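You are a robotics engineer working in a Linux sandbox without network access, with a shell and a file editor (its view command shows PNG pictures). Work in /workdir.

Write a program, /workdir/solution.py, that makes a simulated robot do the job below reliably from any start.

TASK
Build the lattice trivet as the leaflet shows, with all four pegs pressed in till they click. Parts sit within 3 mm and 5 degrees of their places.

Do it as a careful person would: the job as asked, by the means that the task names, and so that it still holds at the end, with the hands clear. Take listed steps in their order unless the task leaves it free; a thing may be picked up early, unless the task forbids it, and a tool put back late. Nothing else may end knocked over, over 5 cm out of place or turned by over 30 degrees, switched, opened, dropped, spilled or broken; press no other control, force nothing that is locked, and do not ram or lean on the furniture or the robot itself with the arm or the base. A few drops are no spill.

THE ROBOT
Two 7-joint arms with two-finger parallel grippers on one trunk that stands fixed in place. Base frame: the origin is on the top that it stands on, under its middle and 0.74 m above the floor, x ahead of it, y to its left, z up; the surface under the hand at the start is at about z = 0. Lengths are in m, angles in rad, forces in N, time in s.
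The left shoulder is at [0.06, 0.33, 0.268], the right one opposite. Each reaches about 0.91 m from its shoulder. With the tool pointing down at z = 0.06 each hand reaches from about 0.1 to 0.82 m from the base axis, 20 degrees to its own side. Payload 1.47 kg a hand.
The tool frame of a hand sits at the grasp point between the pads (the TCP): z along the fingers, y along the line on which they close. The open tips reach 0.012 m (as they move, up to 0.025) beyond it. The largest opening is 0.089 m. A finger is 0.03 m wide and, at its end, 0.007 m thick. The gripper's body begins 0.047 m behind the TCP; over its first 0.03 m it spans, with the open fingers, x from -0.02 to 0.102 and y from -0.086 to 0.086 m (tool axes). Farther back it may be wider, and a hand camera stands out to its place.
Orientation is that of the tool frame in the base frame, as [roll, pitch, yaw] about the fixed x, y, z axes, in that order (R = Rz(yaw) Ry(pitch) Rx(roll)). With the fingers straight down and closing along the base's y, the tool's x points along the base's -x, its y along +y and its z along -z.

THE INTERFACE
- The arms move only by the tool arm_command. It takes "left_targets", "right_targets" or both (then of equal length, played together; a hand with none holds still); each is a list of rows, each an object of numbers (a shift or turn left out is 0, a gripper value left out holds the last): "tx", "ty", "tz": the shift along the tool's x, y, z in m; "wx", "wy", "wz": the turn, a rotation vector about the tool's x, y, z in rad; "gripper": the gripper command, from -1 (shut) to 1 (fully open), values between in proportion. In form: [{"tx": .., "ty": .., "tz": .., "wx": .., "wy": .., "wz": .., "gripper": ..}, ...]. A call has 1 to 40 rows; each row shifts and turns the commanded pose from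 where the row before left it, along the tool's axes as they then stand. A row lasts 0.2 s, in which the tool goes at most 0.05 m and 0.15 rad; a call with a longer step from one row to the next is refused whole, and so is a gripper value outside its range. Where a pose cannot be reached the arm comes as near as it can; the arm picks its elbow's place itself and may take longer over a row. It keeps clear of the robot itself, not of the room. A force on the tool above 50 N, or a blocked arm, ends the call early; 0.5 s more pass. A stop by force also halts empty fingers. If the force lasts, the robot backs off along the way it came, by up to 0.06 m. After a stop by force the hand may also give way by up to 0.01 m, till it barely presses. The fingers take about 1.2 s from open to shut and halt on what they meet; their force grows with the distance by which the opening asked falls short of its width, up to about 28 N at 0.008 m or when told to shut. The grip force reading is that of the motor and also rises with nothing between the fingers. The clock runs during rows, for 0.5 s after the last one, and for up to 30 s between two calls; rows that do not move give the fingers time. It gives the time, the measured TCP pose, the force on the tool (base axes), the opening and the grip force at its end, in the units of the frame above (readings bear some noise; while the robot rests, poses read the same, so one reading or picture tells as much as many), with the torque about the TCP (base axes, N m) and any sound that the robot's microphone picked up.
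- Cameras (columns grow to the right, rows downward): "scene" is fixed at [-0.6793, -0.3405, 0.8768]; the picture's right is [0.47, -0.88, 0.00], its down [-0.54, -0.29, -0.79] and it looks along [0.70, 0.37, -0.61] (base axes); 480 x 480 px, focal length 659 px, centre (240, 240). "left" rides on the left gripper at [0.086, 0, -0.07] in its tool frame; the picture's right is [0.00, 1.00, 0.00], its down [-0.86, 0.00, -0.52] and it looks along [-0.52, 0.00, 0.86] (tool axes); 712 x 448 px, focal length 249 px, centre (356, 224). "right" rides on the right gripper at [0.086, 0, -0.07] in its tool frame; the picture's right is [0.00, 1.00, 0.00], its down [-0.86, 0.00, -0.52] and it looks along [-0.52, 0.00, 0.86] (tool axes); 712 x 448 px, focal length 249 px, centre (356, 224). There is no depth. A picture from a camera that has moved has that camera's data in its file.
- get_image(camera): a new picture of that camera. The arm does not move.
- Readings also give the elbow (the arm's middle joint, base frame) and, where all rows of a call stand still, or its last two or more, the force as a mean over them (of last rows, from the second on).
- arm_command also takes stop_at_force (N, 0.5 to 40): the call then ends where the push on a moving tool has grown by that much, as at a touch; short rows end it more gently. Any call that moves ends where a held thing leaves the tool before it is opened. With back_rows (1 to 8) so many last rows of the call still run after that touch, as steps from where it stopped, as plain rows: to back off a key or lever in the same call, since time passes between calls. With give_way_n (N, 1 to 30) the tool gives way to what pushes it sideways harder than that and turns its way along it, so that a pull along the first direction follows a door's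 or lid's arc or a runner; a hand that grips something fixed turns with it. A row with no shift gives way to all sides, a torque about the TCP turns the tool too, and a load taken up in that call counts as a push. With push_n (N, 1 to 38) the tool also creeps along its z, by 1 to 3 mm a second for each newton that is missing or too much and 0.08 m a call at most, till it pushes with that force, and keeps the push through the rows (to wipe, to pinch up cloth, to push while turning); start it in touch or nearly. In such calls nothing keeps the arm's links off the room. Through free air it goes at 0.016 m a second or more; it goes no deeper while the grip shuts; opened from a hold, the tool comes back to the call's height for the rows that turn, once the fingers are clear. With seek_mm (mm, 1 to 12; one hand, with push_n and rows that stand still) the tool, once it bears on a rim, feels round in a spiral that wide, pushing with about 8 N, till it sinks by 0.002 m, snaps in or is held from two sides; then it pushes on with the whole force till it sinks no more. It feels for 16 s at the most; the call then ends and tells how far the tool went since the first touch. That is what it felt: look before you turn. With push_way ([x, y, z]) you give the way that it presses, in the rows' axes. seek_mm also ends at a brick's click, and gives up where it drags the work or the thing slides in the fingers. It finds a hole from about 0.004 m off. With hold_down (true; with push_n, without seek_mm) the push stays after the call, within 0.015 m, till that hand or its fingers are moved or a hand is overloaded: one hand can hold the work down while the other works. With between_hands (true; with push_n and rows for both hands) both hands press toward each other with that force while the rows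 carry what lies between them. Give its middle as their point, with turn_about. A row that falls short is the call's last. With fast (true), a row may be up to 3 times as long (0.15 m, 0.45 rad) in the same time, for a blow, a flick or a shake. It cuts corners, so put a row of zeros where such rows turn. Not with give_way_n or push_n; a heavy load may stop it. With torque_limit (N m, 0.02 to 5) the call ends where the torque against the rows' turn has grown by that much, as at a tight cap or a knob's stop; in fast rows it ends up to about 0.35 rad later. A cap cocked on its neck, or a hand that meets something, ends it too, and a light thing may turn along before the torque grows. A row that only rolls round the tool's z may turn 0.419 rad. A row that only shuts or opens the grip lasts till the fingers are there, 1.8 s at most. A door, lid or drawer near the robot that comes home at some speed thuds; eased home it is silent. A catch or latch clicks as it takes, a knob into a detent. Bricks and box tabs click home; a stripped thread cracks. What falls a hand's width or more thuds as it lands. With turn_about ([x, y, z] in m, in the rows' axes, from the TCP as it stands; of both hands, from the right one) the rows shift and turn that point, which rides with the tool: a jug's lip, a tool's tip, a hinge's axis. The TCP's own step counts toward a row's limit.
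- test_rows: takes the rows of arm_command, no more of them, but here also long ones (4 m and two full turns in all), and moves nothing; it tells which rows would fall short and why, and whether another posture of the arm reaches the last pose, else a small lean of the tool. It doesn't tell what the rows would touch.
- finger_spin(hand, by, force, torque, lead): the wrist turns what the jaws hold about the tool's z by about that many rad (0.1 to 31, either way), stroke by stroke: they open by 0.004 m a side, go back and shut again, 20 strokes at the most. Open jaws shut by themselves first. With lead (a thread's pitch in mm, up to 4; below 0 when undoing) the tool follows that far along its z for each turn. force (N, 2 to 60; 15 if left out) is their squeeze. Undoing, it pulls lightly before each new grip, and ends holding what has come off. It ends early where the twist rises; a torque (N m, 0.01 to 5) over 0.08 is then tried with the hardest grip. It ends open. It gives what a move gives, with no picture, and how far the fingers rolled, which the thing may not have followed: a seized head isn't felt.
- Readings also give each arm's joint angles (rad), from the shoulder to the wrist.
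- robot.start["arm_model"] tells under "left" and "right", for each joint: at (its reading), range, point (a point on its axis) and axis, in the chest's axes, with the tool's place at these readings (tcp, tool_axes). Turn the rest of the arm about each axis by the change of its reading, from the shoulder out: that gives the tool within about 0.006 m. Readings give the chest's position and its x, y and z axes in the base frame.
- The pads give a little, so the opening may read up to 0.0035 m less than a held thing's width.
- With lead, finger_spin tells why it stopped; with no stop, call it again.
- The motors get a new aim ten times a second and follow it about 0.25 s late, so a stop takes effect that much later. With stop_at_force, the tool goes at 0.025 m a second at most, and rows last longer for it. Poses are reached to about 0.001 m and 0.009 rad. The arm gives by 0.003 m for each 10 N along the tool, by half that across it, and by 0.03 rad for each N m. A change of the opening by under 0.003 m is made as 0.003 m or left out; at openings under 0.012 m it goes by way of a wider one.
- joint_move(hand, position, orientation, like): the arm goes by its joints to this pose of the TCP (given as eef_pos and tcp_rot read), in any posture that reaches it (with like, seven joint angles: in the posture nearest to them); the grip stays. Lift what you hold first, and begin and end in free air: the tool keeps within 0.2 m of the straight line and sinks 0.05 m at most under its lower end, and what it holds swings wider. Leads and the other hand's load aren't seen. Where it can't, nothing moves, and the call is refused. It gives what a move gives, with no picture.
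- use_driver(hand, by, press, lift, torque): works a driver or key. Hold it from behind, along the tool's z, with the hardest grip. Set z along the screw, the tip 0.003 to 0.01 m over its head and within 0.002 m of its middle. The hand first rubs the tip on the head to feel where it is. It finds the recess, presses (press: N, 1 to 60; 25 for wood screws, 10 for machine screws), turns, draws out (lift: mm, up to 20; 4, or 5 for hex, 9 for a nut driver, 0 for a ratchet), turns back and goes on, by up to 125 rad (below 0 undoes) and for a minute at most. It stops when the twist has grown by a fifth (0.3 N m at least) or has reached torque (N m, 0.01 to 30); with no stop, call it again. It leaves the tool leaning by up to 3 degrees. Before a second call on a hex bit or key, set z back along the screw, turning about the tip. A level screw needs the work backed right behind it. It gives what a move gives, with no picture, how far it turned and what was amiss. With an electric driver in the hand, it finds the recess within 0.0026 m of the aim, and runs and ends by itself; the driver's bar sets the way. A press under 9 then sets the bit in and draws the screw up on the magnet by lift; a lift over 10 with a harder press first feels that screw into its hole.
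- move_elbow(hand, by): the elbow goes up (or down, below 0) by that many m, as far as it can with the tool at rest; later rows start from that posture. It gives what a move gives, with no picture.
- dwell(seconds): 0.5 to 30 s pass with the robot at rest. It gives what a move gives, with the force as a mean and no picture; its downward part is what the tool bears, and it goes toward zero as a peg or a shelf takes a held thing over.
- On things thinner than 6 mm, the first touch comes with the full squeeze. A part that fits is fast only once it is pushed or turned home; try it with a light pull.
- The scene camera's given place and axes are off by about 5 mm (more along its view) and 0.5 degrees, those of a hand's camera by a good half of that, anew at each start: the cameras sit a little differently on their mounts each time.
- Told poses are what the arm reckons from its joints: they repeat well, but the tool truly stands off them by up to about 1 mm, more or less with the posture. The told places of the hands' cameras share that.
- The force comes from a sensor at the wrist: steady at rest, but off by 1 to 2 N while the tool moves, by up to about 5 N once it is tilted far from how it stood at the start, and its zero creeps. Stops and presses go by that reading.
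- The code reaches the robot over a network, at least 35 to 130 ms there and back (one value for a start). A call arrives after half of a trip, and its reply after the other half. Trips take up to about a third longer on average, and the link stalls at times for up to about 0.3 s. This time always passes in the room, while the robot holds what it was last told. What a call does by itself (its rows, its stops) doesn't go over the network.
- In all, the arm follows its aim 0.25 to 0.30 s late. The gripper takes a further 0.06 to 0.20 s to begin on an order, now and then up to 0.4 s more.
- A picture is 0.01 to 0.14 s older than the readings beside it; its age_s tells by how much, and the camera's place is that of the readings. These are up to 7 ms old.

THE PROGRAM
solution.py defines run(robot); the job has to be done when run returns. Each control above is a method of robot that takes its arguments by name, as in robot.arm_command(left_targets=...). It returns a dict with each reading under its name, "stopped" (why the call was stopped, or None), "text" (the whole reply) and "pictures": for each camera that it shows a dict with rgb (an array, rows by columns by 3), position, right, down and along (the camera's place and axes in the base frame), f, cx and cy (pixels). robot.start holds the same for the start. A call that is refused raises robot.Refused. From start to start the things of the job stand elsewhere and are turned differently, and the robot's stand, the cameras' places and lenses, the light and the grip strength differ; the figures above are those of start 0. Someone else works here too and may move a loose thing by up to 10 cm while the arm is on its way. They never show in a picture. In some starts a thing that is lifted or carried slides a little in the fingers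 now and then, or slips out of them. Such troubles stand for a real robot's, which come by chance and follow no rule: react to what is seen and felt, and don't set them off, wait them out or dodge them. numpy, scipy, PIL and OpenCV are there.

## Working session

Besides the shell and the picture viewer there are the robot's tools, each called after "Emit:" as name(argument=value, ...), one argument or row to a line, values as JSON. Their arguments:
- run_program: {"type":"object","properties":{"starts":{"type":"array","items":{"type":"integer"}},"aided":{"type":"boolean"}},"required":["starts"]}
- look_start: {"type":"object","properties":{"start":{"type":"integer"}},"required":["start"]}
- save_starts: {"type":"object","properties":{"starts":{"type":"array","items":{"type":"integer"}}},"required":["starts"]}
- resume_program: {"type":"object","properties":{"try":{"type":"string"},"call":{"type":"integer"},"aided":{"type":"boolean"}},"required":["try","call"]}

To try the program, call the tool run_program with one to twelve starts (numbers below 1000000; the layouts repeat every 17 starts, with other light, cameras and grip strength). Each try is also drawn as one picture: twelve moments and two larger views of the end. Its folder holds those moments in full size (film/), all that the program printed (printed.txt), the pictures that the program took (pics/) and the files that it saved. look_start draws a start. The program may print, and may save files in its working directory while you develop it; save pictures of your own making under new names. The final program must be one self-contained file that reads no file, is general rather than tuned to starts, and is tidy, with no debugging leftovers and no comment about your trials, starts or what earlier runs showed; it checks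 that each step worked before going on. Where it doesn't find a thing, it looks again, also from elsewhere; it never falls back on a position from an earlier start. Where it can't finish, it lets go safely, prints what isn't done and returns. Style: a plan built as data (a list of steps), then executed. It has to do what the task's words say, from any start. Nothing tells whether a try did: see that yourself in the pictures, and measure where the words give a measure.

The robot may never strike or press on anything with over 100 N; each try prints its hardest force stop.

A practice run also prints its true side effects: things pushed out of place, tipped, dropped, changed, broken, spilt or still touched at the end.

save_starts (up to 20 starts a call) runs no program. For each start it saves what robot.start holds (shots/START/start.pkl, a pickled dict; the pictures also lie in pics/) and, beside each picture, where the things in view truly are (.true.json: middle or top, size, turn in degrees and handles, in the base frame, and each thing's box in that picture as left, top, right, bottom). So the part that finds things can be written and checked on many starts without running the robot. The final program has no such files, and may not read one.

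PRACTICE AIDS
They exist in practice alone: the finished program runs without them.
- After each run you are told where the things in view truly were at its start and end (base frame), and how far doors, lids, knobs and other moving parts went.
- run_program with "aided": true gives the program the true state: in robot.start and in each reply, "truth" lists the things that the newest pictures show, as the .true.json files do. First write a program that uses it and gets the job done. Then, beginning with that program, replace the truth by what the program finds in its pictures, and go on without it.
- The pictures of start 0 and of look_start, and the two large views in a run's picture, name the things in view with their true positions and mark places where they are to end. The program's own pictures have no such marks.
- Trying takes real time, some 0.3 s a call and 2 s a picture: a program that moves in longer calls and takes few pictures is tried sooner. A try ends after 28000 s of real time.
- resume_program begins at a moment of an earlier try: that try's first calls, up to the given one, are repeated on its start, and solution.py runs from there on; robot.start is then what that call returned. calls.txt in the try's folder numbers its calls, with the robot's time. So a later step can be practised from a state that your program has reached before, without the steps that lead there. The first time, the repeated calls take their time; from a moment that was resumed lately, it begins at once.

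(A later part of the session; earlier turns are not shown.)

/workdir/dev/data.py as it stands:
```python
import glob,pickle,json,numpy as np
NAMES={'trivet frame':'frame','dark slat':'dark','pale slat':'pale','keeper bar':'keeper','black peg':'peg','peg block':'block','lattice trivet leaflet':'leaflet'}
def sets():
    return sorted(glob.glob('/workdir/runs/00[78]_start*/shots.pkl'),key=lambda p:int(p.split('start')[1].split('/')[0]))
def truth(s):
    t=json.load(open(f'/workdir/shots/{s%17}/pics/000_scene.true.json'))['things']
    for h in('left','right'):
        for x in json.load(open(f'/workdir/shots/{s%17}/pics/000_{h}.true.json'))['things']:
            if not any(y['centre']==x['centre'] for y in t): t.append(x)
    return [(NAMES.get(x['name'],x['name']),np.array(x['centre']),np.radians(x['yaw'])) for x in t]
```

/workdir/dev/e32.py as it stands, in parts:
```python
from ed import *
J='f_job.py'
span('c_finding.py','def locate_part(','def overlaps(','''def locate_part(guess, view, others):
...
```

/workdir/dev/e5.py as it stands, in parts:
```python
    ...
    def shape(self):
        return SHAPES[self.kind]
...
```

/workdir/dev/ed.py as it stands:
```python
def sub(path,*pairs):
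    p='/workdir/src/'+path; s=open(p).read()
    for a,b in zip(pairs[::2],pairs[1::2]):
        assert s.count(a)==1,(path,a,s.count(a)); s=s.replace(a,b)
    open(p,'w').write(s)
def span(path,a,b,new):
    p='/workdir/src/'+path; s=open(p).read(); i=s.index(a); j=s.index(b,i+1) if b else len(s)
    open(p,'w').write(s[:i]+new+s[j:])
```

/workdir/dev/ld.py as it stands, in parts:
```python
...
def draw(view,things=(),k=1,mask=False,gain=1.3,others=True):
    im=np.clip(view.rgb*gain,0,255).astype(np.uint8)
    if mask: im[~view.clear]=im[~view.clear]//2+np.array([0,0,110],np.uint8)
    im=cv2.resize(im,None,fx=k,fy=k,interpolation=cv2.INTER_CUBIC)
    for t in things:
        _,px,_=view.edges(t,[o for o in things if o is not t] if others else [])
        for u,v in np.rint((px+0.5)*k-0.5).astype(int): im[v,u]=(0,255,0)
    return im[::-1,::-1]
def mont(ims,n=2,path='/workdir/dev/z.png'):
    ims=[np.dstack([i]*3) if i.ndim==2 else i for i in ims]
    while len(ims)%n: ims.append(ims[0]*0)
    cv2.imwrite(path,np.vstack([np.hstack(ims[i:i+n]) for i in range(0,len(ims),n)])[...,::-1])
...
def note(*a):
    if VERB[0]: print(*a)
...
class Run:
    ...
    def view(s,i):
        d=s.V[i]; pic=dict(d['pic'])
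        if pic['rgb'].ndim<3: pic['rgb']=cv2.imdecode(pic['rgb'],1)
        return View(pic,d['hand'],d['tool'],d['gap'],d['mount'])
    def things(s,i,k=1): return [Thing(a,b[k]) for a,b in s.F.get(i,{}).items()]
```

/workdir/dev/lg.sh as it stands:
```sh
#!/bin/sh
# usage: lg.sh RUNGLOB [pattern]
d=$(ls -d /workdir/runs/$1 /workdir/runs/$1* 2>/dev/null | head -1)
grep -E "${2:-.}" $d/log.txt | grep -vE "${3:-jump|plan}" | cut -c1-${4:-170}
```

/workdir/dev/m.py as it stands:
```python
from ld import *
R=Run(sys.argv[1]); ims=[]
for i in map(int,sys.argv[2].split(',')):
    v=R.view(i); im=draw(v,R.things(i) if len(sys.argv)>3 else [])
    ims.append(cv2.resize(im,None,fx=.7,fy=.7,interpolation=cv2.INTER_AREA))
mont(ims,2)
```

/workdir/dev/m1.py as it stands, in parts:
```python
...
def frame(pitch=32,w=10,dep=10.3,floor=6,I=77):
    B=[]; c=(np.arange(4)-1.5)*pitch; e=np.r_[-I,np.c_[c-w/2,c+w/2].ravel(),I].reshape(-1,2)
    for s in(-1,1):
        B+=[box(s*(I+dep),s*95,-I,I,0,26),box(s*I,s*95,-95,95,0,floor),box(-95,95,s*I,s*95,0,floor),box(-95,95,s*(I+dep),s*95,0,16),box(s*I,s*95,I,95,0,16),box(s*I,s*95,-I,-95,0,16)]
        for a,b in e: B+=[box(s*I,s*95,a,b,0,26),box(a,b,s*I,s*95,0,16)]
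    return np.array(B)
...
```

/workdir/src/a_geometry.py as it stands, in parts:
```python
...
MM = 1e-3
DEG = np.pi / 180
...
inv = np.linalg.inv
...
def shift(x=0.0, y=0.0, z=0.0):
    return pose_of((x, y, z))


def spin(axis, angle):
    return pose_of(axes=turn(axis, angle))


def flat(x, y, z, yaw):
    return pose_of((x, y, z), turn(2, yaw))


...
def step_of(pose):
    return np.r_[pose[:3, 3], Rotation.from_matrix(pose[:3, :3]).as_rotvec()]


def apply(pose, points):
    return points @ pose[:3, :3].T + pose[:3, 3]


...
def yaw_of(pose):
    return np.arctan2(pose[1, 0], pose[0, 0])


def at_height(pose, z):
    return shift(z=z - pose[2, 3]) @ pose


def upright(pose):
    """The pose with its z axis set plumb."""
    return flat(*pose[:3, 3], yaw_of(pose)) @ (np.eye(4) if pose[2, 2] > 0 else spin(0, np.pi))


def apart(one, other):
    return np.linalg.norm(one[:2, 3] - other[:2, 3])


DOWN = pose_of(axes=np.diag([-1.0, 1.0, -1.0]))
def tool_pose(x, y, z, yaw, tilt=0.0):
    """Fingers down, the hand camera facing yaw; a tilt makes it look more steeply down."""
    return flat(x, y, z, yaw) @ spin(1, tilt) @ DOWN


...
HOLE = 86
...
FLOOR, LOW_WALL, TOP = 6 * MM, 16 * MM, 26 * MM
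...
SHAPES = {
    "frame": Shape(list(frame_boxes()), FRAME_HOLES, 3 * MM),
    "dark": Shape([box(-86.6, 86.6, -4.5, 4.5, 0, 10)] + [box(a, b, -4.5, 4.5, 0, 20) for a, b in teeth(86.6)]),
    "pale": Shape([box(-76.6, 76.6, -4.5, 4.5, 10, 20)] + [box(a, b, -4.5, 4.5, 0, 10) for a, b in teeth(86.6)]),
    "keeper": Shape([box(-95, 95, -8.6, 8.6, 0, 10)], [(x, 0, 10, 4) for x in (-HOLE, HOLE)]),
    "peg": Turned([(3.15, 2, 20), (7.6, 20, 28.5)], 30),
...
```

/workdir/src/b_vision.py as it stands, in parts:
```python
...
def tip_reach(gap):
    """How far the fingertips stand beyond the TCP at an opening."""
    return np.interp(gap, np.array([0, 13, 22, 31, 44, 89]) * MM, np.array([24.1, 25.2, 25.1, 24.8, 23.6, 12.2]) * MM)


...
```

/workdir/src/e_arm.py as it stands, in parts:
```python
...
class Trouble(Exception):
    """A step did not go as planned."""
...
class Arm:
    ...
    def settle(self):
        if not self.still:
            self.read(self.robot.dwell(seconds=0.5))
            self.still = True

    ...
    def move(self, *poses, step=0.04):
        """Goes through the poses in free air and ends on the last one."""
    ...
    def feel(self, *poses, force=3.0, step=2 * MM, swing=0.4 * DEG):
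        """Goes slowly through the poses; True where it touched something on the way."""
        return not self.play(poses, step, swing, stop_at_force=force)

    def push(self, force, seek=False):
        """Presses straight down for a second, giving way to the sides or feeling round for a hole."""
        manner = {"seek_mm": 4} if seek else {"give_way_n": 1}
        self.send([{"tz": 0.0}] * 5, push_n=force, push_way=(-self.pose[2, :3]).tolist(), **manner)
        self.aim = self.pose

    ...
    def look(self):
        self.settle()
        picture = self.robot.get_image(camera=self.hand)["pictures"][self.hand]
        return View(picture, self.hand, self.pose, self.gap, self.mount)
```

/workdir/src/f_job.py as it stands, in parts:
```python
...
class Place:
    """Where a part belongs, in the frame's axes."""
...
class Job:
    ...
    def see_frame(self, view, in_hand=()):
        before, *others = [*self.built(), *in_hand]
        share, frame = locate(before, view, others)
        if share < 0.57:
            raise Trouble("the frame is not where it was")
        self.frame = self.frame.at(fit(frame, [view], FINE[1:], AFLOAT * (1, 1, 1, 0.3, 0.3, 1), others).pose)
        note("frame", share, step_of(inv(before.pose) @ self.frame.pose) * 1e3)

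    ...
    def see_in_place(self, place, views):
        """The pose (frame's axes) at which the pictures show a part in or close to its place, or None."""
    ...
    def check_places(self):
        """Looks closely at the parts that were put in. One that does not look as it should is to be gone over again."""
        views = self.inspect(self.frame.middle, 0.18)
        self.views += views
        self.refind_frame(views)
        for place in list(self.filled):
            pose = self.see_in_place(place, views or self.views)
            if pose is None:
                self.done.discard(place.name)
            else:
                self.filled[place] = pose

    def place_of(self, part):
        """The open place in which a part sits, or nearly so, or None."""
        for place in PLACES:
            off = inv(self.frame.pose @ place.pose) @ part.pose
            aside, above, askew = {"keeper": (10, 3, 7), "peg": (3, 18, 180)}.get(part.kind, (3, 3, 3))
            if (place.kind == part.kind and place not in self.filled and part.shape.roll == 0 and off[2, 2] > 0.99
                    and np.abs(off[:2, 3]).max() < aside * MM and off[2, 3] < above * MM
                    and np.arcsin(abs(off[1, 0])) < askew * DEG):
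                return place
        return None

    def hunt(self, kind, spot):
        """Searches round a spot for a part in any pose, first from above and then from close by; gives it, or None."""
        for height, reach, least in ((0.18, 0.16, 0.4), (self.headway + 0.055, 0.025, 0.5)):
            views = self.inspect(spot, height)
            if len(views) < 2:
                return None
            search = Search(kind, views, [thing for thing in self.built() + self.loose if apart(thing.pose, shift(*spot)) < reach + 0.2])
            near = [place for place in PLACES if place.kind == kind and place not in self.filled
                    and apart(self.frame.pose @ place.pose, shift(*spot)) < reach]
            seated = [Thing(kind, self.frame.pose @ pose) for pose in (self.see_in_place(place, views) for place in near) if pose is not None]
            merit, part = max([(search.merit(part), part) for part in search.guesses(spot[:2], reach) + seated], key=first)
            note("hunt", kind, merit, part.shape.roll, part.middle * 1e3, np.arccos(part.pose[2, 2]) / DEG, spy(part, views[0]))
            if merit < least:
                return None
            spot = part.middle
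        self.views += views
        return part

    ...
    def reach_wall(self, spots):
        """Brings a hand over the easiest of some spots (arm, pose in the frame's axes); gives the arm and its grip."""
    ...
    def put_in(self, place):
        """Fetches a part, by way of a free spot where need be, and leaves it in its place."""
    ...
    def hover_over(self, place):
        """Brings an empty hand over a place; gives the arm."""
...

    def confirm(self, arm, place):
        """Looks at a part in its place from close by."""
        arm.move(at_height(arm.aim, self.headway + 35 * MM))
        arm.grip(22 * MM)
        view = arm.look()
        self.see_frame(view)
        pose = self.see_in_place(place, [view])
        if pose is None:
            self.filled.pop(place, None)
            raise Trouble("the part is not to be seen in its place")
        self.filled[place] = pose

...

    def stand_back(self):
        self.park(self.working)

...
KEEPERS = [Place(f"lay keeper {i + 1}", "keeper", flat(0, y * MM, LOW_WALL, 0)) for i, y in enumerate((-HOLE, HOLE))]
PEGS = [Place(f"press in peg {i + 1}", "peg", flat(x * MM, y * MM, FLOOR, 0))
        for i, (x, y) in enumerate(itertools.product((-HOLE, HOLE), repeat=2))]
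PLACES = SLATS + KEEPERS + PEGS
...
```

```bash
cd /workdir/dev && awk '/STEP start peg 1/{f=1} f' ../runs/035_start36/log.txt | grep -vE "jump|stray|in place lay (dark|pale)|  test" | cut -c1-165 | head -120
```

```text
[91|642] STEP start peg 1
[91|642] plan [(0.0, 'r', 0, 0, False), (0.0, 'r', 0, 0, False), (0.0, 'r', 0, 0, False), (0.0, 'r', 0, 0, False)]
[92|649] see peg 1 [-0.64  0.73  0.   -0.01 -0.   -0.  ] 5.014
[92|654] grip 14.7 [-0.41  0.17  0.59 -0.59 -2.   -1.9 ]
[93|657] held (0.98, 51) [-0.01 -0.03 -0.09 -0.36 -0.79 -0.  ] 14.7 T[ 1. -0. -1.] tilt 1
[94|663] held (1.0, 51) [ 0.04  0.   -0.12 -0.13 -0.58 -0.  ] 14.7 T[ 1. -0. -1.] tilt 1
[94|663] frame 0.8178 [-0.61 -0.13  0.4  -1.6  -2.84 -2.03]
[95|666] held (1.0, 51) [ 0.14  0.   -0.1  -0.18 -0.86 -0.  ] 14.7 T[ 1. -1. -1.] tilt 0
[95|666] frame 0.8018 [ 0.32 -0.05  0.    0.13 -0.36 -0.12]
[95|667] hole 1 [-0.21  0.54 20.   -0.   -0.01 -0.  ]
[95|670] entered [-1.3 -0.6  2.9] [-0.2   0.49 14.88  2.05 -0.6  -2.22]
[95|671] pushed 8 False [-1.8 -0.4  6. ] [-0.39  0.07 13.38  2.04  2.41 -0.23] 
[95|672] pushed 11 False [-1.7 -0.7  6.8] [-0.44  0.35  7.48  2.04  4.41 -0.23] 
[96|680] frame 0.7932 [ 0.    0.08 -0.01  0.08  2.61 -2.34]
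[96|680] in place press in peg 1 0.7211 [ 2.46 -0.74  9.97 -0.02  0.02 -0.  ]
[96|680] STEP start peg 2
[96|680] plan [(0.0, 'r', 0, 0, False), (0.0, 'r', 0, 0, False), (0.0, 'r', 0, 0, False), (0.1, 'r', 0, 0, False)]
[97|687] see peg 1 [ 1.33  0.69 -0.   -0.   -0.   -0.  ] 5.216
[97|692] grip 14.7 [-0.2  -0.31  0.39  0.41  0.    1.11]
[98|695] held (1.0, 52) [-0.12  0.48 -0.11  0.32 -0.94  0.  ] 14.7 T[ 1. -1. -1.] tilt 1
[99|701] held (0.98, 52) [ 0.03  0.01 -0.04  0.25 -0.42  0.  ] 14.7 T[ 0. -0. -0.] tilt 0
[99|701] frame 0.7664 [ 0.34 -0.04 -0.7   1.32  2.14  2.11]
[100|704] held (0.94, 48) [ 0.09 -0.09 -0.08 -0.15 -0.33 -0.  ] 14.7 T[ 1. -0. -1.] tilt 0
[100|704] frame 0.74 [-0.04 -0.13  0.09  1.34 -0.82 -0.78]
[100|705] hole 1 [-1.2  -0.42 20.   -0.   -0.01 -0.  ]
[100|708] entered [-0.6 -0.5  2.1] [-1.5  -0.46 15.02 -2.18 -1.3   3.41]
[100|710] pushed 8 False [-0.8 -0.5  6.3] [-1.04 -0.31 12.82 -0.18 -2.29  1.4 ] 
[100|711] pushed 11 False [-1.1 -1.9  9.3] [-1.13 -0.28  6.92 -0.18 -0.29  1.41] 
[101|719] frame 0.8076 [-1.01 -1.   -0.03 -0.79 -0.42 -7.4 ]
[101|719] in place press in peg 2 0.902 [0.43 1.01 7.49 0.01 0.03 0.  ]
[101|719] STEP start peg 3
[101|719] plan [(0.0, 'r', 0, 0, False), (0.0, 'r', 0, 0, False), (0.0, 'r', 0, 0, False), (0.0, 'r', 0, 0, False)]
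[102|727] see peg 1 [ 0.51  1.01 -0.   -0.   -0.   -0.  ] 5.081
[102|732] grip 14.7 [ 0.2  -0.07 -0.24  0.59 -2.   -3.89]
[103|735] held (0.98, 50) [-0.06  0.35 -0.17  0.   -0.93  0.  ] 14.7 T[ 1. -1. -1.] tilt 0
[104|741] held (1.0, 50) [ 0.03  0.   -0.03  0.21 -0.46  0.  ] 14.7 T[ 1. -1. -0.] tilt 0
[104|741] frame 0.839 [-0.64  0.13  0.6  -1.28 -1.22  2.99]
[105|744] held (0.98, 50) [ 0.05 -0.01 -0.04  0.31 -0.35  0.  ] 14.7 T[ 1. -1. -0.] tilt 0
[105|744] frame 0.8325 [ 0.3   0.02 -0.11 -0.54 -0.36 -2.82]
[105|745] hole 0.5312 [-6.33 -0.28 20.01 -0.    0.02  0.  ]
[105|745] TROUBLE the keeper's hole is not to be seen
[105|745] STEP recover2
[106|748] refind 0.8453 [ 0.07  0.31  0.01 -0.97  0.01  0.48]
[107|755] held (1.0, 50) [ 0.06  0.01 -0.08 -0.12 -0.29 -0.  ] 14.7 T[ 0. -1. -1.] tilt 0
[107|755] block 0.9594 [ 0.61  0.35 -0.43 -0.01 -0.82 -0.81]
[107|758] put away [-0.07 -1.01 11.87  0.41 -2.04 -0.18] [-0.8  0.1 -0.2]
[107|759]    ! arm_command  {'the right tool went since the first touch': [0.0006, 0.0001, -0.0004]}
[107|759] sought [-2.23 -0.57 -0.33  2.55  4.98 14.81] [ 1.6 -2.7  8.8] l's z of: [3.142, -3.316]
the right tool went since the first touch: [0.0006, 0.0001, -0.0004]
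chest position: [0.0, -0.0, 0.268]
chest axes: [[1.0, 0.0, 0.0001], [0.0, 1.0, 0.0], [-0.0001, 0.0, 1.0]]
[113|784] refind 0.8248 [ 0.35  0.78 -0.19  4.57 -0.81  0.85]
[116|793] refind 0.7276 [-0.43 -1.12  0.96 -3.73  0.4  -0.67]
[116|793] in place lay keeper 1 0.2181 [-4.65  0.08  0.    0.   -0.    0.23]
[116|793] in place lay keeper 2 0.7775 [-0.3   1.78 -0.08  0.05  0.2  19.42]
[116|793] in place press in peg 1 1 [-0.06  0.17  9.   -0.01 -0.    0.  ]
[116|793] in place press in peg 2 0.9608 [ 0.11 -1.34  9.99  0.03 -0.    0.  ]
[116|793] found True {} []
[116|793] STEP clear up2
[116|793] STEP lay keeper 1
[116|800] press 6 -0.222 [-1.3 -0.9  0.9]
[117|804] frame 0.8236 [ 0.32 -0.08 -0.2  -1.02  3.01 -1.44]
[117|804] in place lay keeper 1 0.1258 [ 0.41 -0.27 -0.05  0.    0.15  2.55]
[117|804] TROUBLE the part is not to be seen in its place
[117|804] STEP recover3
[123|827] refind 0.8113 [-0.01  1.09 -0.49  4.52 -3.8   1.31]
[126|836] refind 0.8015 [-0.12 -0.93 -0.14 -4.03  3.08  0.27]
[126|836] in place lay keeper 2 0.8255 [-0.36  2.08 -0.02  0.02  0.03 19.34]
[126|836] in place press in peg 1 0.8429 [-0.72 -0.78  6.01 -0.    0.01  0.  ]
[126|836] in place press in peg 2 0.951 [ 0.17  0.09  7.   -0.01  0.01  0.  ]
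[129|845] in place lay keeper 1 0.6824 [  -6.62  -10.62   -0.03    0.06   -0.1  -118.71]
[129|845] hunt keeper 0.7864 0 [359.72  47.14  21.56] 0.1039 T[-0. -1. -1.] tilt 1
[132|854] in place lay keeper 1 0.1848 [ 0.28  0.35  0.01 -0.02  0.    0.71]
[132|854] hunt keeper 0.8602 0 [359.81  47.34  21.25] 0.8208 T[ 0. -1. -0.] tilt 1
[132|854] found True {} ['keeper']
[132|854] STEP clear up3
[132|854] plan [(1.2, 'r', -62, 0, True), (1.6, 'r', -32, 0, True), (1.8, 'l', -62, 0, True), (1.9, 'r', 62, 0, True)]
[133|860] see keeper 0.9377 [  0.46   0.    -0.44 -14.29  -4.37  -2.05] 15.81
[133|865] grip 17.3 [ 0.59  0.08 -0.19 -3.78  1.95  0.28]
[134|868] held (0.91, 162) [ 0.17  0.4  -0.37  0.26  5.76  3.12] 17.3 T[-0. -1. -1.] tilt 2
[135|874] SLID (0.63, 159)
[135|874] held (0.86, 205) [ -1.5   -0.1   -7.1    0.54 109.68  -1.56] 17.3 T[ 0. -1.  1.] tilt 5
[135|877] put away [-0.18  0.28  2.83  0.3  -3.5  -2.94] [-1.1  0.   0.5]
[135|879] STEP lay keeper 1
[135|879] plan [(3.8, 'r', 0, 0, False), (3.9, 'r', 0, 0, False), (4.1, 'l', 0, 0, False), (4.2, 'l', 0, 0, False)]
[136|886] see keeper 0.924 [ 0.75 -0.17  0.03  0.09 -1.14 -1.69] 0.03208
[136|891] grip 17.3 [ 0.15 -0.03 -0.01 -1.59 -0.    2.1 ]
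[137|894] held (0.75, 191) [-0.22  0.15 -0.2  -0.1  -6.01  0.24] 17.3 T[ 1. -0.  0.] tilt 0
[138|900] held (0.63, 191) [-0.04  0.02  0.05  0.08  5.27 -0.35] 17.3 T[ 0. -1. -0.] tilt 1
[138|900] frame 0.8235 [-1.42 -5.52  0.37  0.45 -3.04 29.26]
[139|903] held (0.73, 191) [ 0.23  0.    0.13  0.03  8.52 -2.27] 17.3 T[-0. -0. -0.] tilt 1
[139|903] frame 0.8163 [-0.13 -0.24 -0.14  1.45  1.94  3.33]
[139|906] entered [ 0.  -0.4 -0.7] [ 0.01  0.69  6.53  4.02  1.35 -2.74]
[139|912] press 6 -0.091 [-0.9 -0.3  0.6]
[140|917] frame 0.8343 [ 0.11  0.17  0.23 -0.97 -0.92 -0.71]
[140|917] in place lay keeper 1 0.7653 [ 0.69  0.05  0.    0.   -0.02 -0.88]
[140|917] STEP start peg 3
[140|917] plan [(0.0, 'r', 0, 0, False), (0.0, 'r', 0, 0, False), (0.0, 'r', 0, 0, False), (0.0, 'r', 0, 0, False)]
[141|925] see peg 0.9184 [-0.62 -0.43 -0.    0.02 -0.    0.  ] 4.137
[141|930] grip 15.2 [ 0.69  0.    0.01 -3.59  0.   -2.77]
[142|933] held (0.47, 51) [ 0.53  0.86  0.18  1.03  0.33 -0.  ] 15.2 T[ 1. -1.  0.] tilt 9
[143|940] SLID (0.54, 52)
[143|940] held (0.89, 46) [   1.92   -0.27    2.2     1.18 -160.49   -0.27] 14.7 T[ 1. -0. -2.] tilt 8
[143|940] frame 0.8347 [-0.02 -0.15 -0.28 -0.46 -0.03  0.6 ]
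[144|943] held (0.93, 46) [ 0.07  0.01 -0.09  0.7   0.13 -0.  ] 14.7 T[ 1. -1. -2.] tilt 2
[144|943] frame 0.8355 [-0.21 -0.31  0.08 -0.89 -0.53  1.07]
[144|944] hole 1 [-0.73 -0.06 20.   -0.   -0.01 -0.  ]
[144|947] entered [-0.5 -0.6  2.1] [-0.43  0.15 15.68 -2.81 -1.42 -3.92]
[144|948] pushed 8 False [-1.  -0.5  4.1] [-0.46  0.11 11.9  -0.85  3.59  2.76] 
[144|949] pushed 11 False [-1.6 -1.9  9. ] [-0.67  0.28  7.41 -1.85  7.58  2.92] 
[145|957] frame 0.8621 [-0.22  0.45 -0.31  0.77  1.22 -1.43]
[145|957] in place press in peg 3 0.8125 [-0.79 -0.12  5.5   0.01  0.01 -0.  ]
[145|957] STEP start peg 4
[145|957] plan [(0.0, 'r', 0, 0, False), (0.1, 'r', 0, 0, False), (0.1, 'r', 0, 0, False), (1.8, 'l', 0, 0, False)]
[146|965] see peg 1 [ 0.45 -0.2   0.    0.   -0.    0.  ] 4.208
[146|970] grip 14.7 [ 0.37 -0.29  0.28 -0.41 -0.    4.23]
[147|973] held (0.98, 51) [-0.04  0.47  0.07  0.53  0.34 -0.  ] 14.7 T[ 0. -1. -0.] tilt 1
[148|980] held (0.98, 51) [-0.07  0.    0.08  0.55  0.39 -0.  ] 14.7 T[ 1. -1.  0.] tilt 1
[148|980] frame 0.7902 [ 0.2  -0.32 -0.3  -2.54 -0.29 -0.3 ]
[149|983] held (1.0, 51) [-0.03 -0.    0.04  0.43 -0.03 -0.  ] 14.7 T[ 0. -1. -0.] tilt 1
```

```bash
cd /workdir/dev && awk '/STEP start peg 4/{f=1} f' ../runs/035_start36/log.txt | grep -vE "jump|stray|in place lay (dark|pale)|  test" | cut -c1-165 | sed -n 10,44p; echo; awk '/STEP start peg 1/{f=1} f' ../runs/035_start46/log.txt | grep -E "in place press|hunt|TROUBLE|STEP|see peg|press |hole" | cut -c1-140 | head -44;  python - <<'E'
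from ld import *
ims=[]
for run,ids in (('035_start36',(104,116,150)),('035_start46',(0,))):
    R=Run(run)
    for i in ids:
        v=R.view(i); ims.append(draw(v,[t for t in R.things(i) if t.kind in('peg','hole','keeper')])[:330,120:600])
mont(ims[:3],3)
E
```

```text
[149|984] hole 1 [-0.13 -2.5  20.   -0.   -0.02 -0.  ]
[149|987] entered [-0.9  0.2 -0.3] [ 0.02 -1.97 14.16  2.25  0.72 -1.93]
[149|989] pushed 8 False [-1.2 -1.3  7.4] [ 0.1  -0.03 12.86  0.27  4.73 -1.94] 
[149|990] pushed 11 False [-1.  -1.6  9. ] [-0.02  0.14  6.86  0.27  4.73 -1.94] 
[150|998] frame 0.7445 [-0.06  0.1  -0.33  2.33  0.28  0.27]
[150|998] in place press in peg 4 0.92 [-2.1   0.27  4.53 -0.01 -0.    0.  ]
[150|998] STEP press in peg 1
[151|1006] frame 0.7805 [-0.23 -0.12  0.47 -1.69 -1.94  0.95]
[151|1006] in place press in peg 1 -0.02 [ 2.63 -0.88 -0.01 -0.02  0.02  0.  ]
[151|1006] TROUBLE the part is not to be seen in its place
[151|1006] STEP recover4
[157|1028] refind 0.8176 [-0.09  1.54  0.2   3.55  0.78  1.32]
[160|1037] refind 0.7282 [ 0.02 -1.67  0.28 -5.34  0.62 -3.24]
[160|1037] in place lay keeper 2 0.7115 [-0.79 -0.59  0.   -0.03  0.01 -4.74]
[160|1037] in place press in peg 2 0.9203 [ 0.18 -2.28 11.98  0.02  0.   -0.  ]
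[160|1037] in place lay keeper 1 0.6126 [ 0.33  0.5   0.01 -0.07  0.11 -2.73]
[160|1037] in place press in peg 3 1 [-0.05 -0.23  5.99 -0.01 -0.01  0.  ]
[160|1037] in place press in peg 4 0.9796 [ 1.73  1.13  3.99 -0.01 -0.01  0.  ]
[163|1046] in place press in peg 1 0.8842 [ 1.13  0.97 14.99  0.01  0.    0.  ]
[163|1046] hunt peg 0.8395 0 [305.92 -16.79  36.84] 0.04203 T[ 0.  1. -5.] tilt 9
[166|1055] in place press in peg 1 0.7839 [ 1.4   1.45 11.99 -0.01  0.02 -0.  ]
[166|1055] hunt peg 0.7875 0 [305.82 -15.85  32.67] 9.392 T[ 1.  1. -1.] tilt 9
[166|1055] found True {} ['peg']
[166|1055] STEP clear up4
[166|1055] plan [(0.0, 'l', 0, 0, True), (0.0, 'l', 0, 0, True), (0.1, 'l', 0, 0, True), (0.6, 'r', 0, 0, True)]
[167|1061] see peg 0.82 [ 0.15  0.07 -0.12  7.1   1.72  0.  ] 17.73
[167|1066] grip 15.5 [ 1.15  0.24  0.17  1.71  0.36 -1.2 ]
[168|1069] held (0.44, 52) [-0.06 -0.21  0.07 -0.83  1.28  0.01] 15.5 T[-0.  1. -0.] tilt 9
[169|1074] held (0.37, 51) [ 0.15  0.38  0.08  0.7   0.24 -0.  ] 15.5 T[ 0.  0. -0.] tilt 4
[169|1074] block 0.6326 [ -1.26  -5.13   0.03   2.63  -0.82 -56.52]
[169|1080] TROUBLE the left arm fell short
[169|1080] STEP recover5
[170|1083] refind 0.1807 [  25.16   -7.81   -0.58    2.4     2.92 -292.41]
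[171|1088] held (0.17, 52) [-0.1  -0.15 -0.04  0.02 -0.15  0.  ] 15.2 T[-1.  1. -1.] tilt 4
[171|1088] block 0.6302 [ 0.58  0.31 -0.48  2.54 -0.95 -2.59]

[96|806] STEP start peg 1
[97|815] see peg 0.82 [ 0.49  0.01  0.   -0.   -0.    0.  ] 4.169
[100|832] hole 1 [-0.67  0.65 20.    0.   -0.02  0.  ]
[101|846] in place press in peg 1 0.5918 [ 1.92  1.69  2.99  0.02  0.   -0.  ]
[101|846] STEP start peg 2
[102|853] see peg 0.9583 [0.23 0.13 0.   0.   0.   0.  ] 4.302
[105|870] hole 1 [-0.38  1.16 20.    0.   -0.02 -0.  ]
[106|885] in place press in peg 2 0.786 [ 0.42 -2.14 10.98  0.01  0.03  0.  ]
[106|885] STEP start peg 3
[107|894] see peg 0.898 [ 0.01 -0.17  0.    0.01 -0.    0.  ] 4.235
[110|911] hole 1 [-0.27  0.32 20.   -0.   -0.02  0.  ]
[111|924] in place press in peg 3 0.8723 [-0.32 -0.31  6.    0.02 -0.01  0.  ]
[111|924] STEP start peg 4
[112|935] see peg 0.9388 [-0.13  0.24  0.    0.01 -0.    0.  ] 4.367
[115|953] hole 1 [ 2.54 -1.7  20.    0.   -0.02  0.  ]
[116|967] in place press in peg 4 0.8571 [-0.08 -0.22  8.49  0.02 -0.01 -0.  ]
[116|967] STEP press in peg 1
[117|974] in place press in peg 1 0.6122 [-1.66  1.08  5.51 -0.    0.01 -0.  ]
[117|977] press 8 7.481 [-2.  -1.6  9.8]
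[117|978] press 13 6.381 [-0.5 -1.5 11.3]
[117|979] press 17 5.881 [ 0.2  0.  15.1]
[117|980] press 21 4.981 [-1.1 -1.1 20.9]
[117|981] press 25 1.681 [ 1.5  2.4 16.6]
[117|982] press 29 0.1809 [-0.1 -0.4 26.9]
[118|988] in place press in peg 1 0.3137 [ 0.05 -0.1   0.5   0.01  0.   -0.  ]
[118|988] TROUBLE the part is not to be seen in its place
[118|988] STEP recover0
[126|1019] in place press in peg 2 0.8619 [ 0.18 -0.89  9.51 -0.    0.01 -0.  ]
[126|1019] in place press in peg 3 0.913 [-1.07 -0.    9.5   0.01 -0.01  0.  ]
[126|1019] in place press in peg 4 0.9298 [-1.76 -0.08  9.5   0.    0.   -0.  ]
[129|1028] in place press in peg 1 0.9231 [ 0.62 -1.91  5.99  0.01 -0.02 -0.  ]
[129|1028] hunt peg 0.74 0 [328.4   -0.56  27.41] 0.1554 T[-1.  2. -6.] tilt 0
[132|1037] in place press in peg 1 0.6998 [-2.1   2.07  5.98 -0.   -0.01 -0.  ]
[132|1037] hunt peg 0.5476 0 [328.74  -0.9   21.99] 14.84 T[ 2.  1. -0.] tilt 0
[132|1037] STEP clear up1
[133|1049] see peg 0.3 [-0.1   0.23 -0.   -8.42 -3.8  -0.  ] 7.512
[133|1049] TROUBLE the part is not where it was
[133|1049] STEP recover1
[141|1080] in place press in peg 2 0.7835 [ 0.11  0.03  8.01 -0.    0.01 -0.  ]
[141|1080] in place press in peg 3 0.901 [-1.2  -0.02  9.99  0.01 -0.02  0.  ]
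[141|1080] in place press in peg 4 0.98 [-0.43  0.02  7.5  -0.01 -0.02  0.  ]
[144|1089] in place press in peg 1 0.9477 [ 0.67 -2.06  6.49  0.02 -0.01  0.  ]
[144|1089] hunt peg 0.7133 0 [322.25  -3.85  23.89] 25.8 T[ 6. -1. -0.] tilt 0
[147|1098] in place press in peg 1 0.8581 [ 0.21 -1.01  2.    0.    0.01  0.  ]
```

View /workdir/dev/z.png

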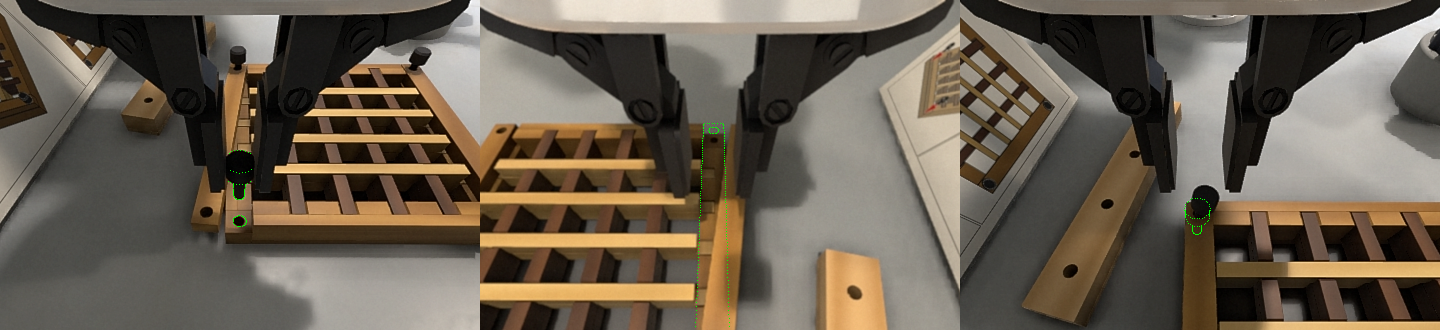

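```bash
cd /workdir/dev && python - <<'E'
from ld import *
R=Run('035_start36')
for i in range(86,106):
    T=R.V[i]['truth'] or []
    f=[t for t in T if 'frame' in t['name']]
    if not f: continue
    F=flat(*f[0]['centre'][:2],0,f[0]['yaw']*DEG)
    print(i,f[0]['centre'][:2],f[0]['yaw'],[(np.round(apply(inv(F),np.array(t['centre']))*1e3).tolist(),(t['yaw']-f[0]['yaw']+90)%180-90) for t in T if 'keeper' in t['name']],[(np.round(apply(inv(F),np.array(t['centre']))*1e3).tolist(),t.get('tilt')) for t in T if 'peg' in t['name'] and np.abs(apply(inv(F),np.array(t['centre']))[:2]).max()<.1])
E
python m.py 035_start36 94,95
```

```text
86 [0.282, 0.108] -127.0 [([0.0, 86.0, 21.0], 0.0), ([146.0, -30.0, 5.0], -83.0)] []
87 [0.282, 0.108] -127.0 [([0.0, 86.0, 21.0], 0.0), ([146.0, -31.0, 49.0], -83.0)] []
88 [0.282, 0.108] -127.0 [([0.0, 86.0, 21.0], 0.0), ([-1.0, -86.0, 50.0], 0.0)] []
89 [0.282, 0.108] -127.0 [([0.0, 86.0, 21.0], 0.0), ([-0.0, -88.0, 36.0], 0.0)] []
90 [0.282, 0.108] -127.0 [([0.0, 86.0, 21.0], 0.0), ([-1.0, -86.0, 21.0], 0.0)] []
91 [0.282, 0.108] -127.0 [([0.0, 86.0, 21.0], 0.0), ([-1.0, -86.0, 21.0], 0.0)] []
92 [0.282, 0.108] -127.0 [([0.0, 86.0, 21.0], 0.0), ([-1.0, -86.0, 21.0], 0.0)] []
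93 [0.282, 0.108] -127.0 [([0.0, 86.0, 21.0], 0.0), ([-1.0, -86.0, 21.0], 0.0)] [([86.0, 86.0, 58.0], 1)]
94 [0.282, 0.108] -127.0 [([0.0, 86.0, 21.0], 0.0), ([-1.0, -86.0, 21.0], 0.0)] [([87.0, 86.0, 55.0], 0)]
95 [0.283, 0.108] -127.0 [([1.0, 86.0, 21.0], 0.0), ([-1.0, -88.0, 21.0], 0.0)] [([86.0, 85.0, 28.0], 0)]
96 [0.283, 0.108] -127.0 [([1.0, 86.0, 21.0], 0.0), ([-1.0, -88.0, 21.0], 0.0)] [([86.0, 85.0, 28.0], 0)]
97 [0.283, 0.108] -127.0 [([1.0, 86.0, 21.0], 0.0), ([-1.0, -88.0, 21.0], 0.0)] [([86.0, 85.0, 28.0], 0)]
98 [0.283, 0.108] -127.0 [([1.0, 86.0, 21.0], 0.0), ([-1.0, -88.0, 21.0], 0.0)] [([86.0, 85.0, 28.0], 0), ([86.0, -86.0, 72.0], 0)]
99 [0.283, 0.108] -127.0 [([1.0, 86.0, 21.0], 0.0), ([-1.0, -88.0, 21.0], 0.0)] [([86.0, 85.0, 28.0], 0), ([86.0, -86.0, 55.0], 0)]
100 [0.283, 0.107] -127.0 [([1.0, 96.0, 21.0], -7.0), ([-0.0, -88.0, 21.0], 1.0)] [([87.0, 86.0, 28.0], 1), ([86.0, -87.0, 28.0], 2)]
101 [0.283, 0.107] -127.0 [([1.0, 96.0, 21.0], -7.0), ([-0.0, -88.0, 21.0], 1.0)] [([87.0, 86.0, 28.0], 1), ([86.0, -87.0, 28.0], 2)]
102 [0.283, 0.107] -127.0 [([1.0, 96.0, 21.0], -7.0), ([-0.0, -88.0, 21.0], 1.0)] [([87.0, 86.0, 28.0], 1), ([86.0, -87.0, 28.0], 2)]
103 [0.283, 0.107] -127.0 [([1.0, 96.0, 21.0], -7.0), ([-0.0, -88.0, 21.0], 1.0)] [([87.0, 86.0, 28.0], 1), ([-84.0, 86.0, 72.0], 0), ([86.0, -87.0, 28.0], 2)]
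104 [0.283, 0.107] -127.0 [([1.0, 96.0, 21.0], -7.0), ([-0.0, -88.0, 21.0], 1.0)] [([87.0, 86.0, 28.0], 1), ([-84.0, 86.0, 56.0], 0), ([86.0, -87.0, 28.0], 1)]
105 [0.283, 0.107] -127.0 [([1.0, 96.0, 21.0], -7.0), ([-0.0, -88.0, 21.0], 1.0)] [([87.0, 86.0, 28.0], 1), ([-84.0, 87.0, 88.0], 0), ([86.0, -87.0, 28.0], 1)]
```

View /workdir/dev/z.png

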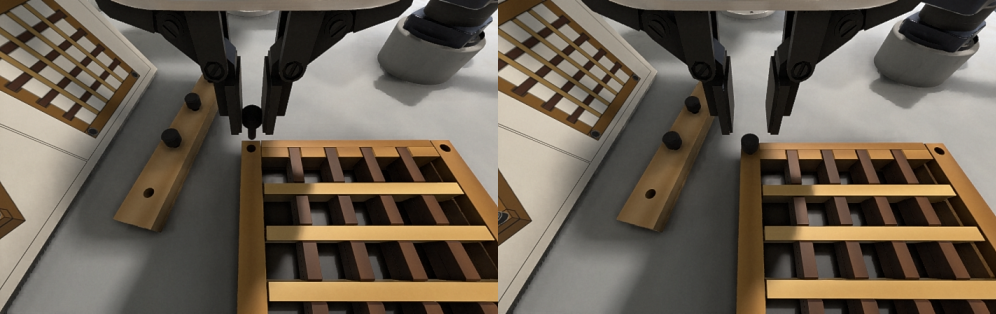

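```bash
cd /workdir/dev && awk '/STEP lay keeper 2/{f=1} f' ../runs/035_start41/log.txt | grep -vE "stray|in place lay (dark|pale)|  test" | cut -c1-165 | head -24; for r in 36 40; do echo; sh lg.sh 035_start$r '.' xxx 140 | grep -B6 -A3 "frame is not where" | grep -v jump| head -24; done
```

```text
[59|456] STEP lay keeper 2
[59|456] plan [(6.8, 'l', 0, 0, False), (6.8, 'l', 0, 0, False), (7.2, 'l', -32, 0, False), (7.8, 'l', 32, 0, False)]
[59|459] refused it found no way there; nothing moved
[59|459] cannot left
[59|462] refused it found no way there; nothing moved
[59|462] cannot left
[59|465] jump left [0.34 0.02 0.09] [ 0.99  0.04 -0.15  2.44  0.01  0.67  1.51] 0.2724
[59|466] refused it found no way there; nothing moved
[59|466] cannot left
[59|469] jump left [ 0.29 -0.02  0.1 ] [ 1.09  0.04 -0.11  2.41  0.    0.7   1.66] 0.3046
[59|470] jump left [ 0.1  -0.17  0.07] [ 1.39  0.31  0.09  2.12 -0.04  0.71 -1.92] 0.06074
[60|474] see keeper 1 [ 0.59  0.9   0.28  0.07 -0.75  2.42] -0.2226
[60|479] grip 17.3 [ 0.18  0.    0.03 -1.59 -0.    1.1 ]
[61|482] held (0.98, 136) [ 0.25  0.04  0.32 -0.48 -0.15  2.95] 17.3 T[-1. -0.  0.] tilt 0
[61|484] jump left [ 0.21 -0.17  0.13] [ 1.14  0.26  0.16  1.99 -0.06  0.89 -2.11] 0.007999
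[61|485] jump left [0.29 0.12 0.13] [ 0.57 -0.4   0.16  2.72  0.09  0.83 -1.81] 0.006894
[61|486] jump left [0.29 0.22 0.07] [ 0.43 -0.44  0.    2.97  0.    0.62 -2.03] 0.01529
[62|489] held (0.97, 135) [-0.23  0.11  0.25 -0.43  0.96 -0.99] 17.3 T[-1.  0.  1.] tilt 0
[62|489] frame 0.822 [ 1.18 -0.01 -0.29 -3.43 -3.43 -1.23]
[63|492] held (0.95, 136) [-0.19 -0.02  0.11 -0.28 -0.42 -0.02] 17.3 T[-1. -0.  0.] tilt 0
[63|492] frame 0.824 [-0.2   0.02 -0.01 -0.31 -0.14  0.05]
[63|495] entered [-0.6 -0.5 -0.4] [-0.03  0.41  7.    2.99  3.1   1.46]
[63|501] TROUBLE the left arm stopped in row 12 (left hand): the force on the tool passed its limit at 50 N (the readings are from after the stop); the commanded pos
[63|501] STEP recover0

[6|21] frame 0.8351 [ 2.63  5.19  1.08  6.62 -2.96  1.1 ]
[6|21] frame 0.8541 [-2.62 -2.31 -0.03 -4.15 -0.94 -0.95]
[6|21] frame 0.8822 [ 2.05 -3.02 -0.02 -1.76 -1.43  0.05]
[7|26] TROUBLE the frame is not where it was
[7|26] STEP recover0
--
[44|302] grip 9.2 [ 0.25  0.11  0.15 -3.59  0.01 -3.07]
[45|305] held (0.83, 118) [-0.09 -0.07  0.15  0.62  0.86  1.98] 8.8 T[ 1.  0. -1.] tilt 0
[46|310] held (0.89, 118) [-0.04 -0.03  0.3   0.13  6.31  0.66] 8.8 T[-0. -0. -1.] tilt 0
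[46|310] frame 0.5801 [-0.01  0.31  0.01 -0.12 -2.49  0.5 ]
[47|313] held (0.94, 116) [-0.2   0.05  0.4   1.22  4.11  0.88] 8.8 T[ 0.  0. -1.] tilt 0
[47|313] TROUBLE the frame is not where it was
[47|313] STEP recover1
[48|316] refind 0.6499 [ 0.11 -0.12  0.03  2.19  1.65 -0.71]

[6|21] frame 0.9062 [-2.22  1.1   0.33 -3.4  -1.87 -0.34]
[6|21] frame 0.8728 [ 2.31 -2.68  0.09  2.95 -0.9  -2.31]
[6|21] frame 0.9381 [ 2.53  1.49  0.09 -0.6   4.82  0.56]
[7|26] TROUBLE the frame is not where it was
[7|26] STEP recover0
```

```bash
cd /workdir/dev && sed -n 494,504p ../runs/035_start41/calls.txt; awk '/STEP lay keeper 2/{f=1} f' ../runs/035_start41/log.txt | grep -vE "stray|in place lay (dark|pale)|  test|jump" | cut -c1-200 | sed -n 17,30p;  grep -h "50 N" ../runs/0*/log.txt | cut -c1-260; python m.py 035_start36 6,46 x; grep -h "^\[[0-9|]*\] frame" ../runs/035*/log.txt | awk '{print substr($3,1,4)}' | sort | uniq -c | head -12
```

```text
494 598.2 s arm_command
495 599.4 s arm_command
496 600.3 s arm_command
497 601.4 s dwell
498 604.3 s arm_command
499 605.9 s arm_command
500 607.0 s dwell
501 608.5 s arm_command
502 611.2 s joint_move
503 612.4 s dwell
504 612.5 s get_image
[63|501] TROUBLE the left arm stopped in row 12 (left hand): the force on the tool passed its limit at 50 N (the readings are from after the stop); the commanded pose is now the measured one
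[63|501] STEP recover0
[69|524] refind 0.7937 [-0.22  0.57  0.43  3.15  3.57  0.98]
[72|533] refind 0.7863 [ 0.02 -0.26 -0.34 -3.03  0.05 -5.42]
[72|533] in place lay keeper 1 0.6638 [ 0.58  0.4  -0.01  0.02  0.01 -0.94]
[72|533] in place lay keeper 2 0.7759 [-0.6   0.48 -0.    0.06  0.19  0.38]
[72|533] found True {} []
[72|533] STEP clear up1
[72|533] STEP lay keeper 2
[72|540] press 6 -0.2241 [-0.2  0.1  0.9]
[73|544] frame 0.7632 [-0.09 -0.09 -0.26  1.71  0.74  2.28]
[73|544] in place lay keeper 2 0.8917 [-0.52  0.37 -0.01 -0.01 -0.03 -0.05]
[73|544] STEP start peg 1
[73|544] plan [(0.0, 'r', 0, 0, False), (0.0, 'r', 0, 0, False), (0.0, 'r', 0, 0, False), (0.0, 'r', 0, 0, False)]
[73|494]    ! joint_move stopped (left hand): the force on the tool passed its limit at 50 N (the readings are from after the stop); th 
[73|494] TROUBLE the left arm stopped (left hand): the force on the tool passed its limit at 50 N (the readings are from after the stop); the commanded pose is now the measured one
[63|501] TROUBLE the left arm stopped in row 12 (left hand): the force on the tool passed its limit at 50 N (the readings are from after the stop); the commanded pose is now the measured one
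      2 0.58
      1 0.60
      1 0.63
      2 0.65
      1 0.66
      6 0.67
      8 0.68
      7 0.69
     10 0.70
     14 0.71
      9 0.72
     19 0.73
```

View /workdir/dev/z.png

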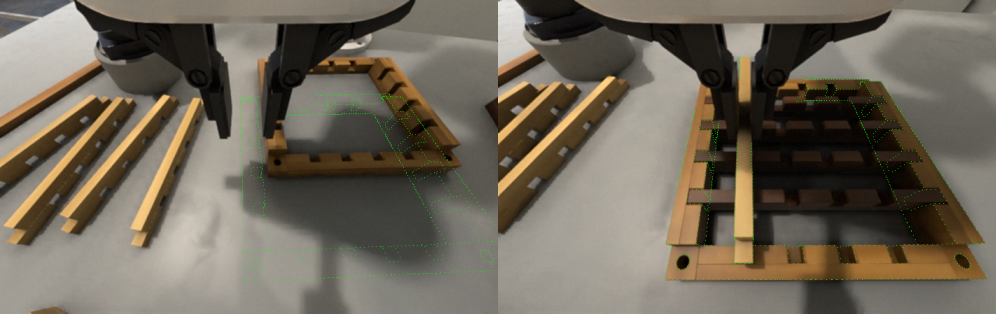

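```bash
cd /workdir/dev && python - <<'E'
from ed import *
sub('f_job.py',
'''        if share < 0.57:
            raise Trouble("the frame is not where it was")''','''        if share < (0.45 if apart(frame.pose, before.pose) < 2 * MM else 0.57):
            raise Trouble("the frame is not where it was")''',
'''PEGS = [Place(f"press in peg {i + 1}", "peg", flat(x * MM, y * MM, FLOOR, 0))
        for i, (x, y) in''','''PEGS = [Place(f"press in peg {i + 1}", "peg", flat(x * MM, y * MM, FLOOR, 0))
        for i, (y, x) in''')
span('f_job.py','    def place_of(self, part):','    def hunt(','''    def place_of(self, part):
        """The open place in which a part sits, or nearly so, or None. A keeper may have swung round a peg."""
        for place in PLACES:
            off = inv(self.frame.pose @ place.pose) @ part.pose
            aside, above, askew, tilt = {"keeper": (10, 3, 7, 8), "peg": (6, 18, 180, 30)}.get(part.kind, (3, 3, 3, 8))
            near = np.abs(off[:2, 3]).max() < aside * MM and np.arcsin(abs(off[1, 0])) < askew * DEG
            pinned = part.kind == "keeper" and np.abs(off[:2, 3]).max() < 60 * MM and any(
                apart(part.pose @ shift(x * MM), self.frame.pose @ peg.pose) < 5 * MM
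                for peg in PEGS if peg in self.filled for x in (-HOLE, HOLE))
            if (place.kind == part.kind and place not in self.filled and part.shape.roll == 0 and (near or pinned)
                    and off[2, 2] > np.cos(tilt * DEG) and off[2, 3] < above * MM):
                return place
        return None

''')
span('f_job.py','    def confirm(self, arm, place):','    def stand_back(','''    def look_down(self, arm):
        """Measures the frame from close above; gives the picture."""
        arm.move(at_height(arm.aim, self.headway + 35 * MM))
        arm.grip(22 * MM)
        view = arm.look()
        self.see_frame(view)
        return view

    def poise(self, arm, place, above):
        """Brings the shut fingertips over the middle of a place; gives the height of the part's top when it is home."""
        x, y, top = apply(self.frame.pose @ place.pose, SHAPES[place.kind].size * (0, 0, 1))
        arm.grip(0)
        arm.move(tool_pose(x, y, top + above + tip_reach(0), yaw_of(arm.aim @ DOWN)))
        arm.settle()
        return top

    def square_up(self, place):
        """Pushes those ends of a keeper that stand out from the frame back in with the shut fingertips."""
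        pose, outward = self.filled[place], np.sign(place.pose[1, 3])
        pose = pose @ spin(2, np.pi * (pose[0, 0] < 0))
        for end in (-65 * MM, 65 * MM):
            beside = shift(end, outward * 15.5 * MM, 4 * MM + tip_reach(0))
            start, goal = upright(pose @ shift(y=outward * 5 * MM) @ beside), place.pose @ beside
            if outward * (start - goal)[1, 3] > 9 * MM:
                arm, grip = self.reach_wall([(arm, start) for arm in self.arms.values()])
                self.look_down(arm)
                arm.grip(0)
                path = [upright(self.frame.pose @ spot @ inv(start) @ grip) for spot in (start, goal)]
                arm.move(shift(z=20 * MM) @ path[0])
                arm.settle()
                met = arm.feel(*path, force=4, swing=DEG)
                note("square", met, step_of(inv(path[1]) @ arm.pose) * 1e3, arm.force)
                arm.move(at_height(path[0], arm.aim[2, 3]), shift(z=self.headway) @ path[0])

    def lay(self, place):
        """Puts a bar in and presses its middle down with the shut fingertips, whose height then tells how it sits."""
        if place not in self.filled:
            self.put_in(place)
        elif place.kind == "keeper":
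            self.square_up(place)
        arm = self.hover_over(place)
        top = self.poise(arm, place, 20 * MM)
        for force in (6, 14):
            arm.feel(shift(z=top - 10 * MM - arm.tips) @ arm.aim, force=force)
            note("press", force, (arm.tips - top) * 1e3, arm.force)
            if arm.tips - top < 1.2 * MM:
                break
        pose = self.see_in_place(place, [self.look_down(arm)]) if abs(arm.tips - top) < 2 * MM else None
        if pose is None:
            del self.filled[place]
            raise Trouble("the part does not sit in its place")
        self.filled[place] = pose

    def start_peg(self, place):
        if place not in self.filled:
            self.put_in(place)

    def press_peg(self, place):
        """Pushes the peg with the shut fingertips, harder and harder, till it clicks; their height tells if it is home."""
        self.start_peg(place)
        arm = self.hover_over(place)
        self.look_down(arm)
        top = self.poise(arm, place, 18 * MM)
        for force in (8, 13, 17, 21, 25, 29, 33, 38, 38):
            arm.push(force)
            note("press", force, (arm.tips - top) * 1e3, arm.force)
            self.clicked |= {place} if "snap" in arm.text else set()
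            if arm.tips - top < (1.5 * MM if place in self.clicked else -4 * MM):
                break
        if arm.tips - top < -2 * MM:
            del self.filled[place]
            raise Trouble("the peg is not in its place")
        if arm.tips - top > 2 * MM:
            raise Trouble("the peg does not go home")
        arm.move(at_height(arm.aim, self.headway + 35 * MM))

''')
sub('f_job.py',
'''            if pose is None:
                self.done.discard(place.name)
            else:
                self.filled[place] = pose
''','''            if pose is None or place.kind == "keeper" and abs(pose[1, 3] - place.pose[1, 3]) + 0.086 * abs(pose[1, 0]) > 6 * MM:
                self.done.discard(place.name)
            if pose is not None and place.kind != "peg":
                self.filled[place] = pose
''')
E
grep -h "press [0-9]" ../runs/035*/log.txt | awk '$3==6{print $4}' | sort -n | sed -n '1p;$p'; grep -c snap ../runs/035_start34/log.txt; grep -E "snap|press (2|3)" ../runs/035_start3[45]/log.txt | cut -c1-150 | head
```

```text
-1.343
0.6242
4
../runs/035_start34/log.txt:[88|706] press 21 4.674 [-0.2 -1.1 20.4]
../runs/035_start34/log.txt:[88|707]    ! arm_command  {'heard': 'snap'}
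../runs/035_start34/log.txt:[88|707] press 25 -0.2254 [-0.9 -1.2 24.7]
../runs/035_start34/log.txt:[90|726]    ! arm_command  {'heard': 'snap'}
../runs/035_start34/log.txt:[90|726] press 21 0.08849 [ 0.9  0.6 15. ]
../runs/035_start34/log.txt:[92|745] press 21 4.345 [-0.5 -1.2 20.7]
../runs/035_start34/log.txt:[92|746] press 25 3.645 [-0.4 -0.8 24.3]
../runs/035_start34/log.txt:[92|747]    ! arm_command  {'heard': 'snap'}
../runs/035_start34/log.txt:[92|747] press 29 -0.5552 [-0.9 -1.9 29.1]
../runs/035_start34/log.txt:[94|767] press 21 5.817 [-0.2  0.  19.6]
```

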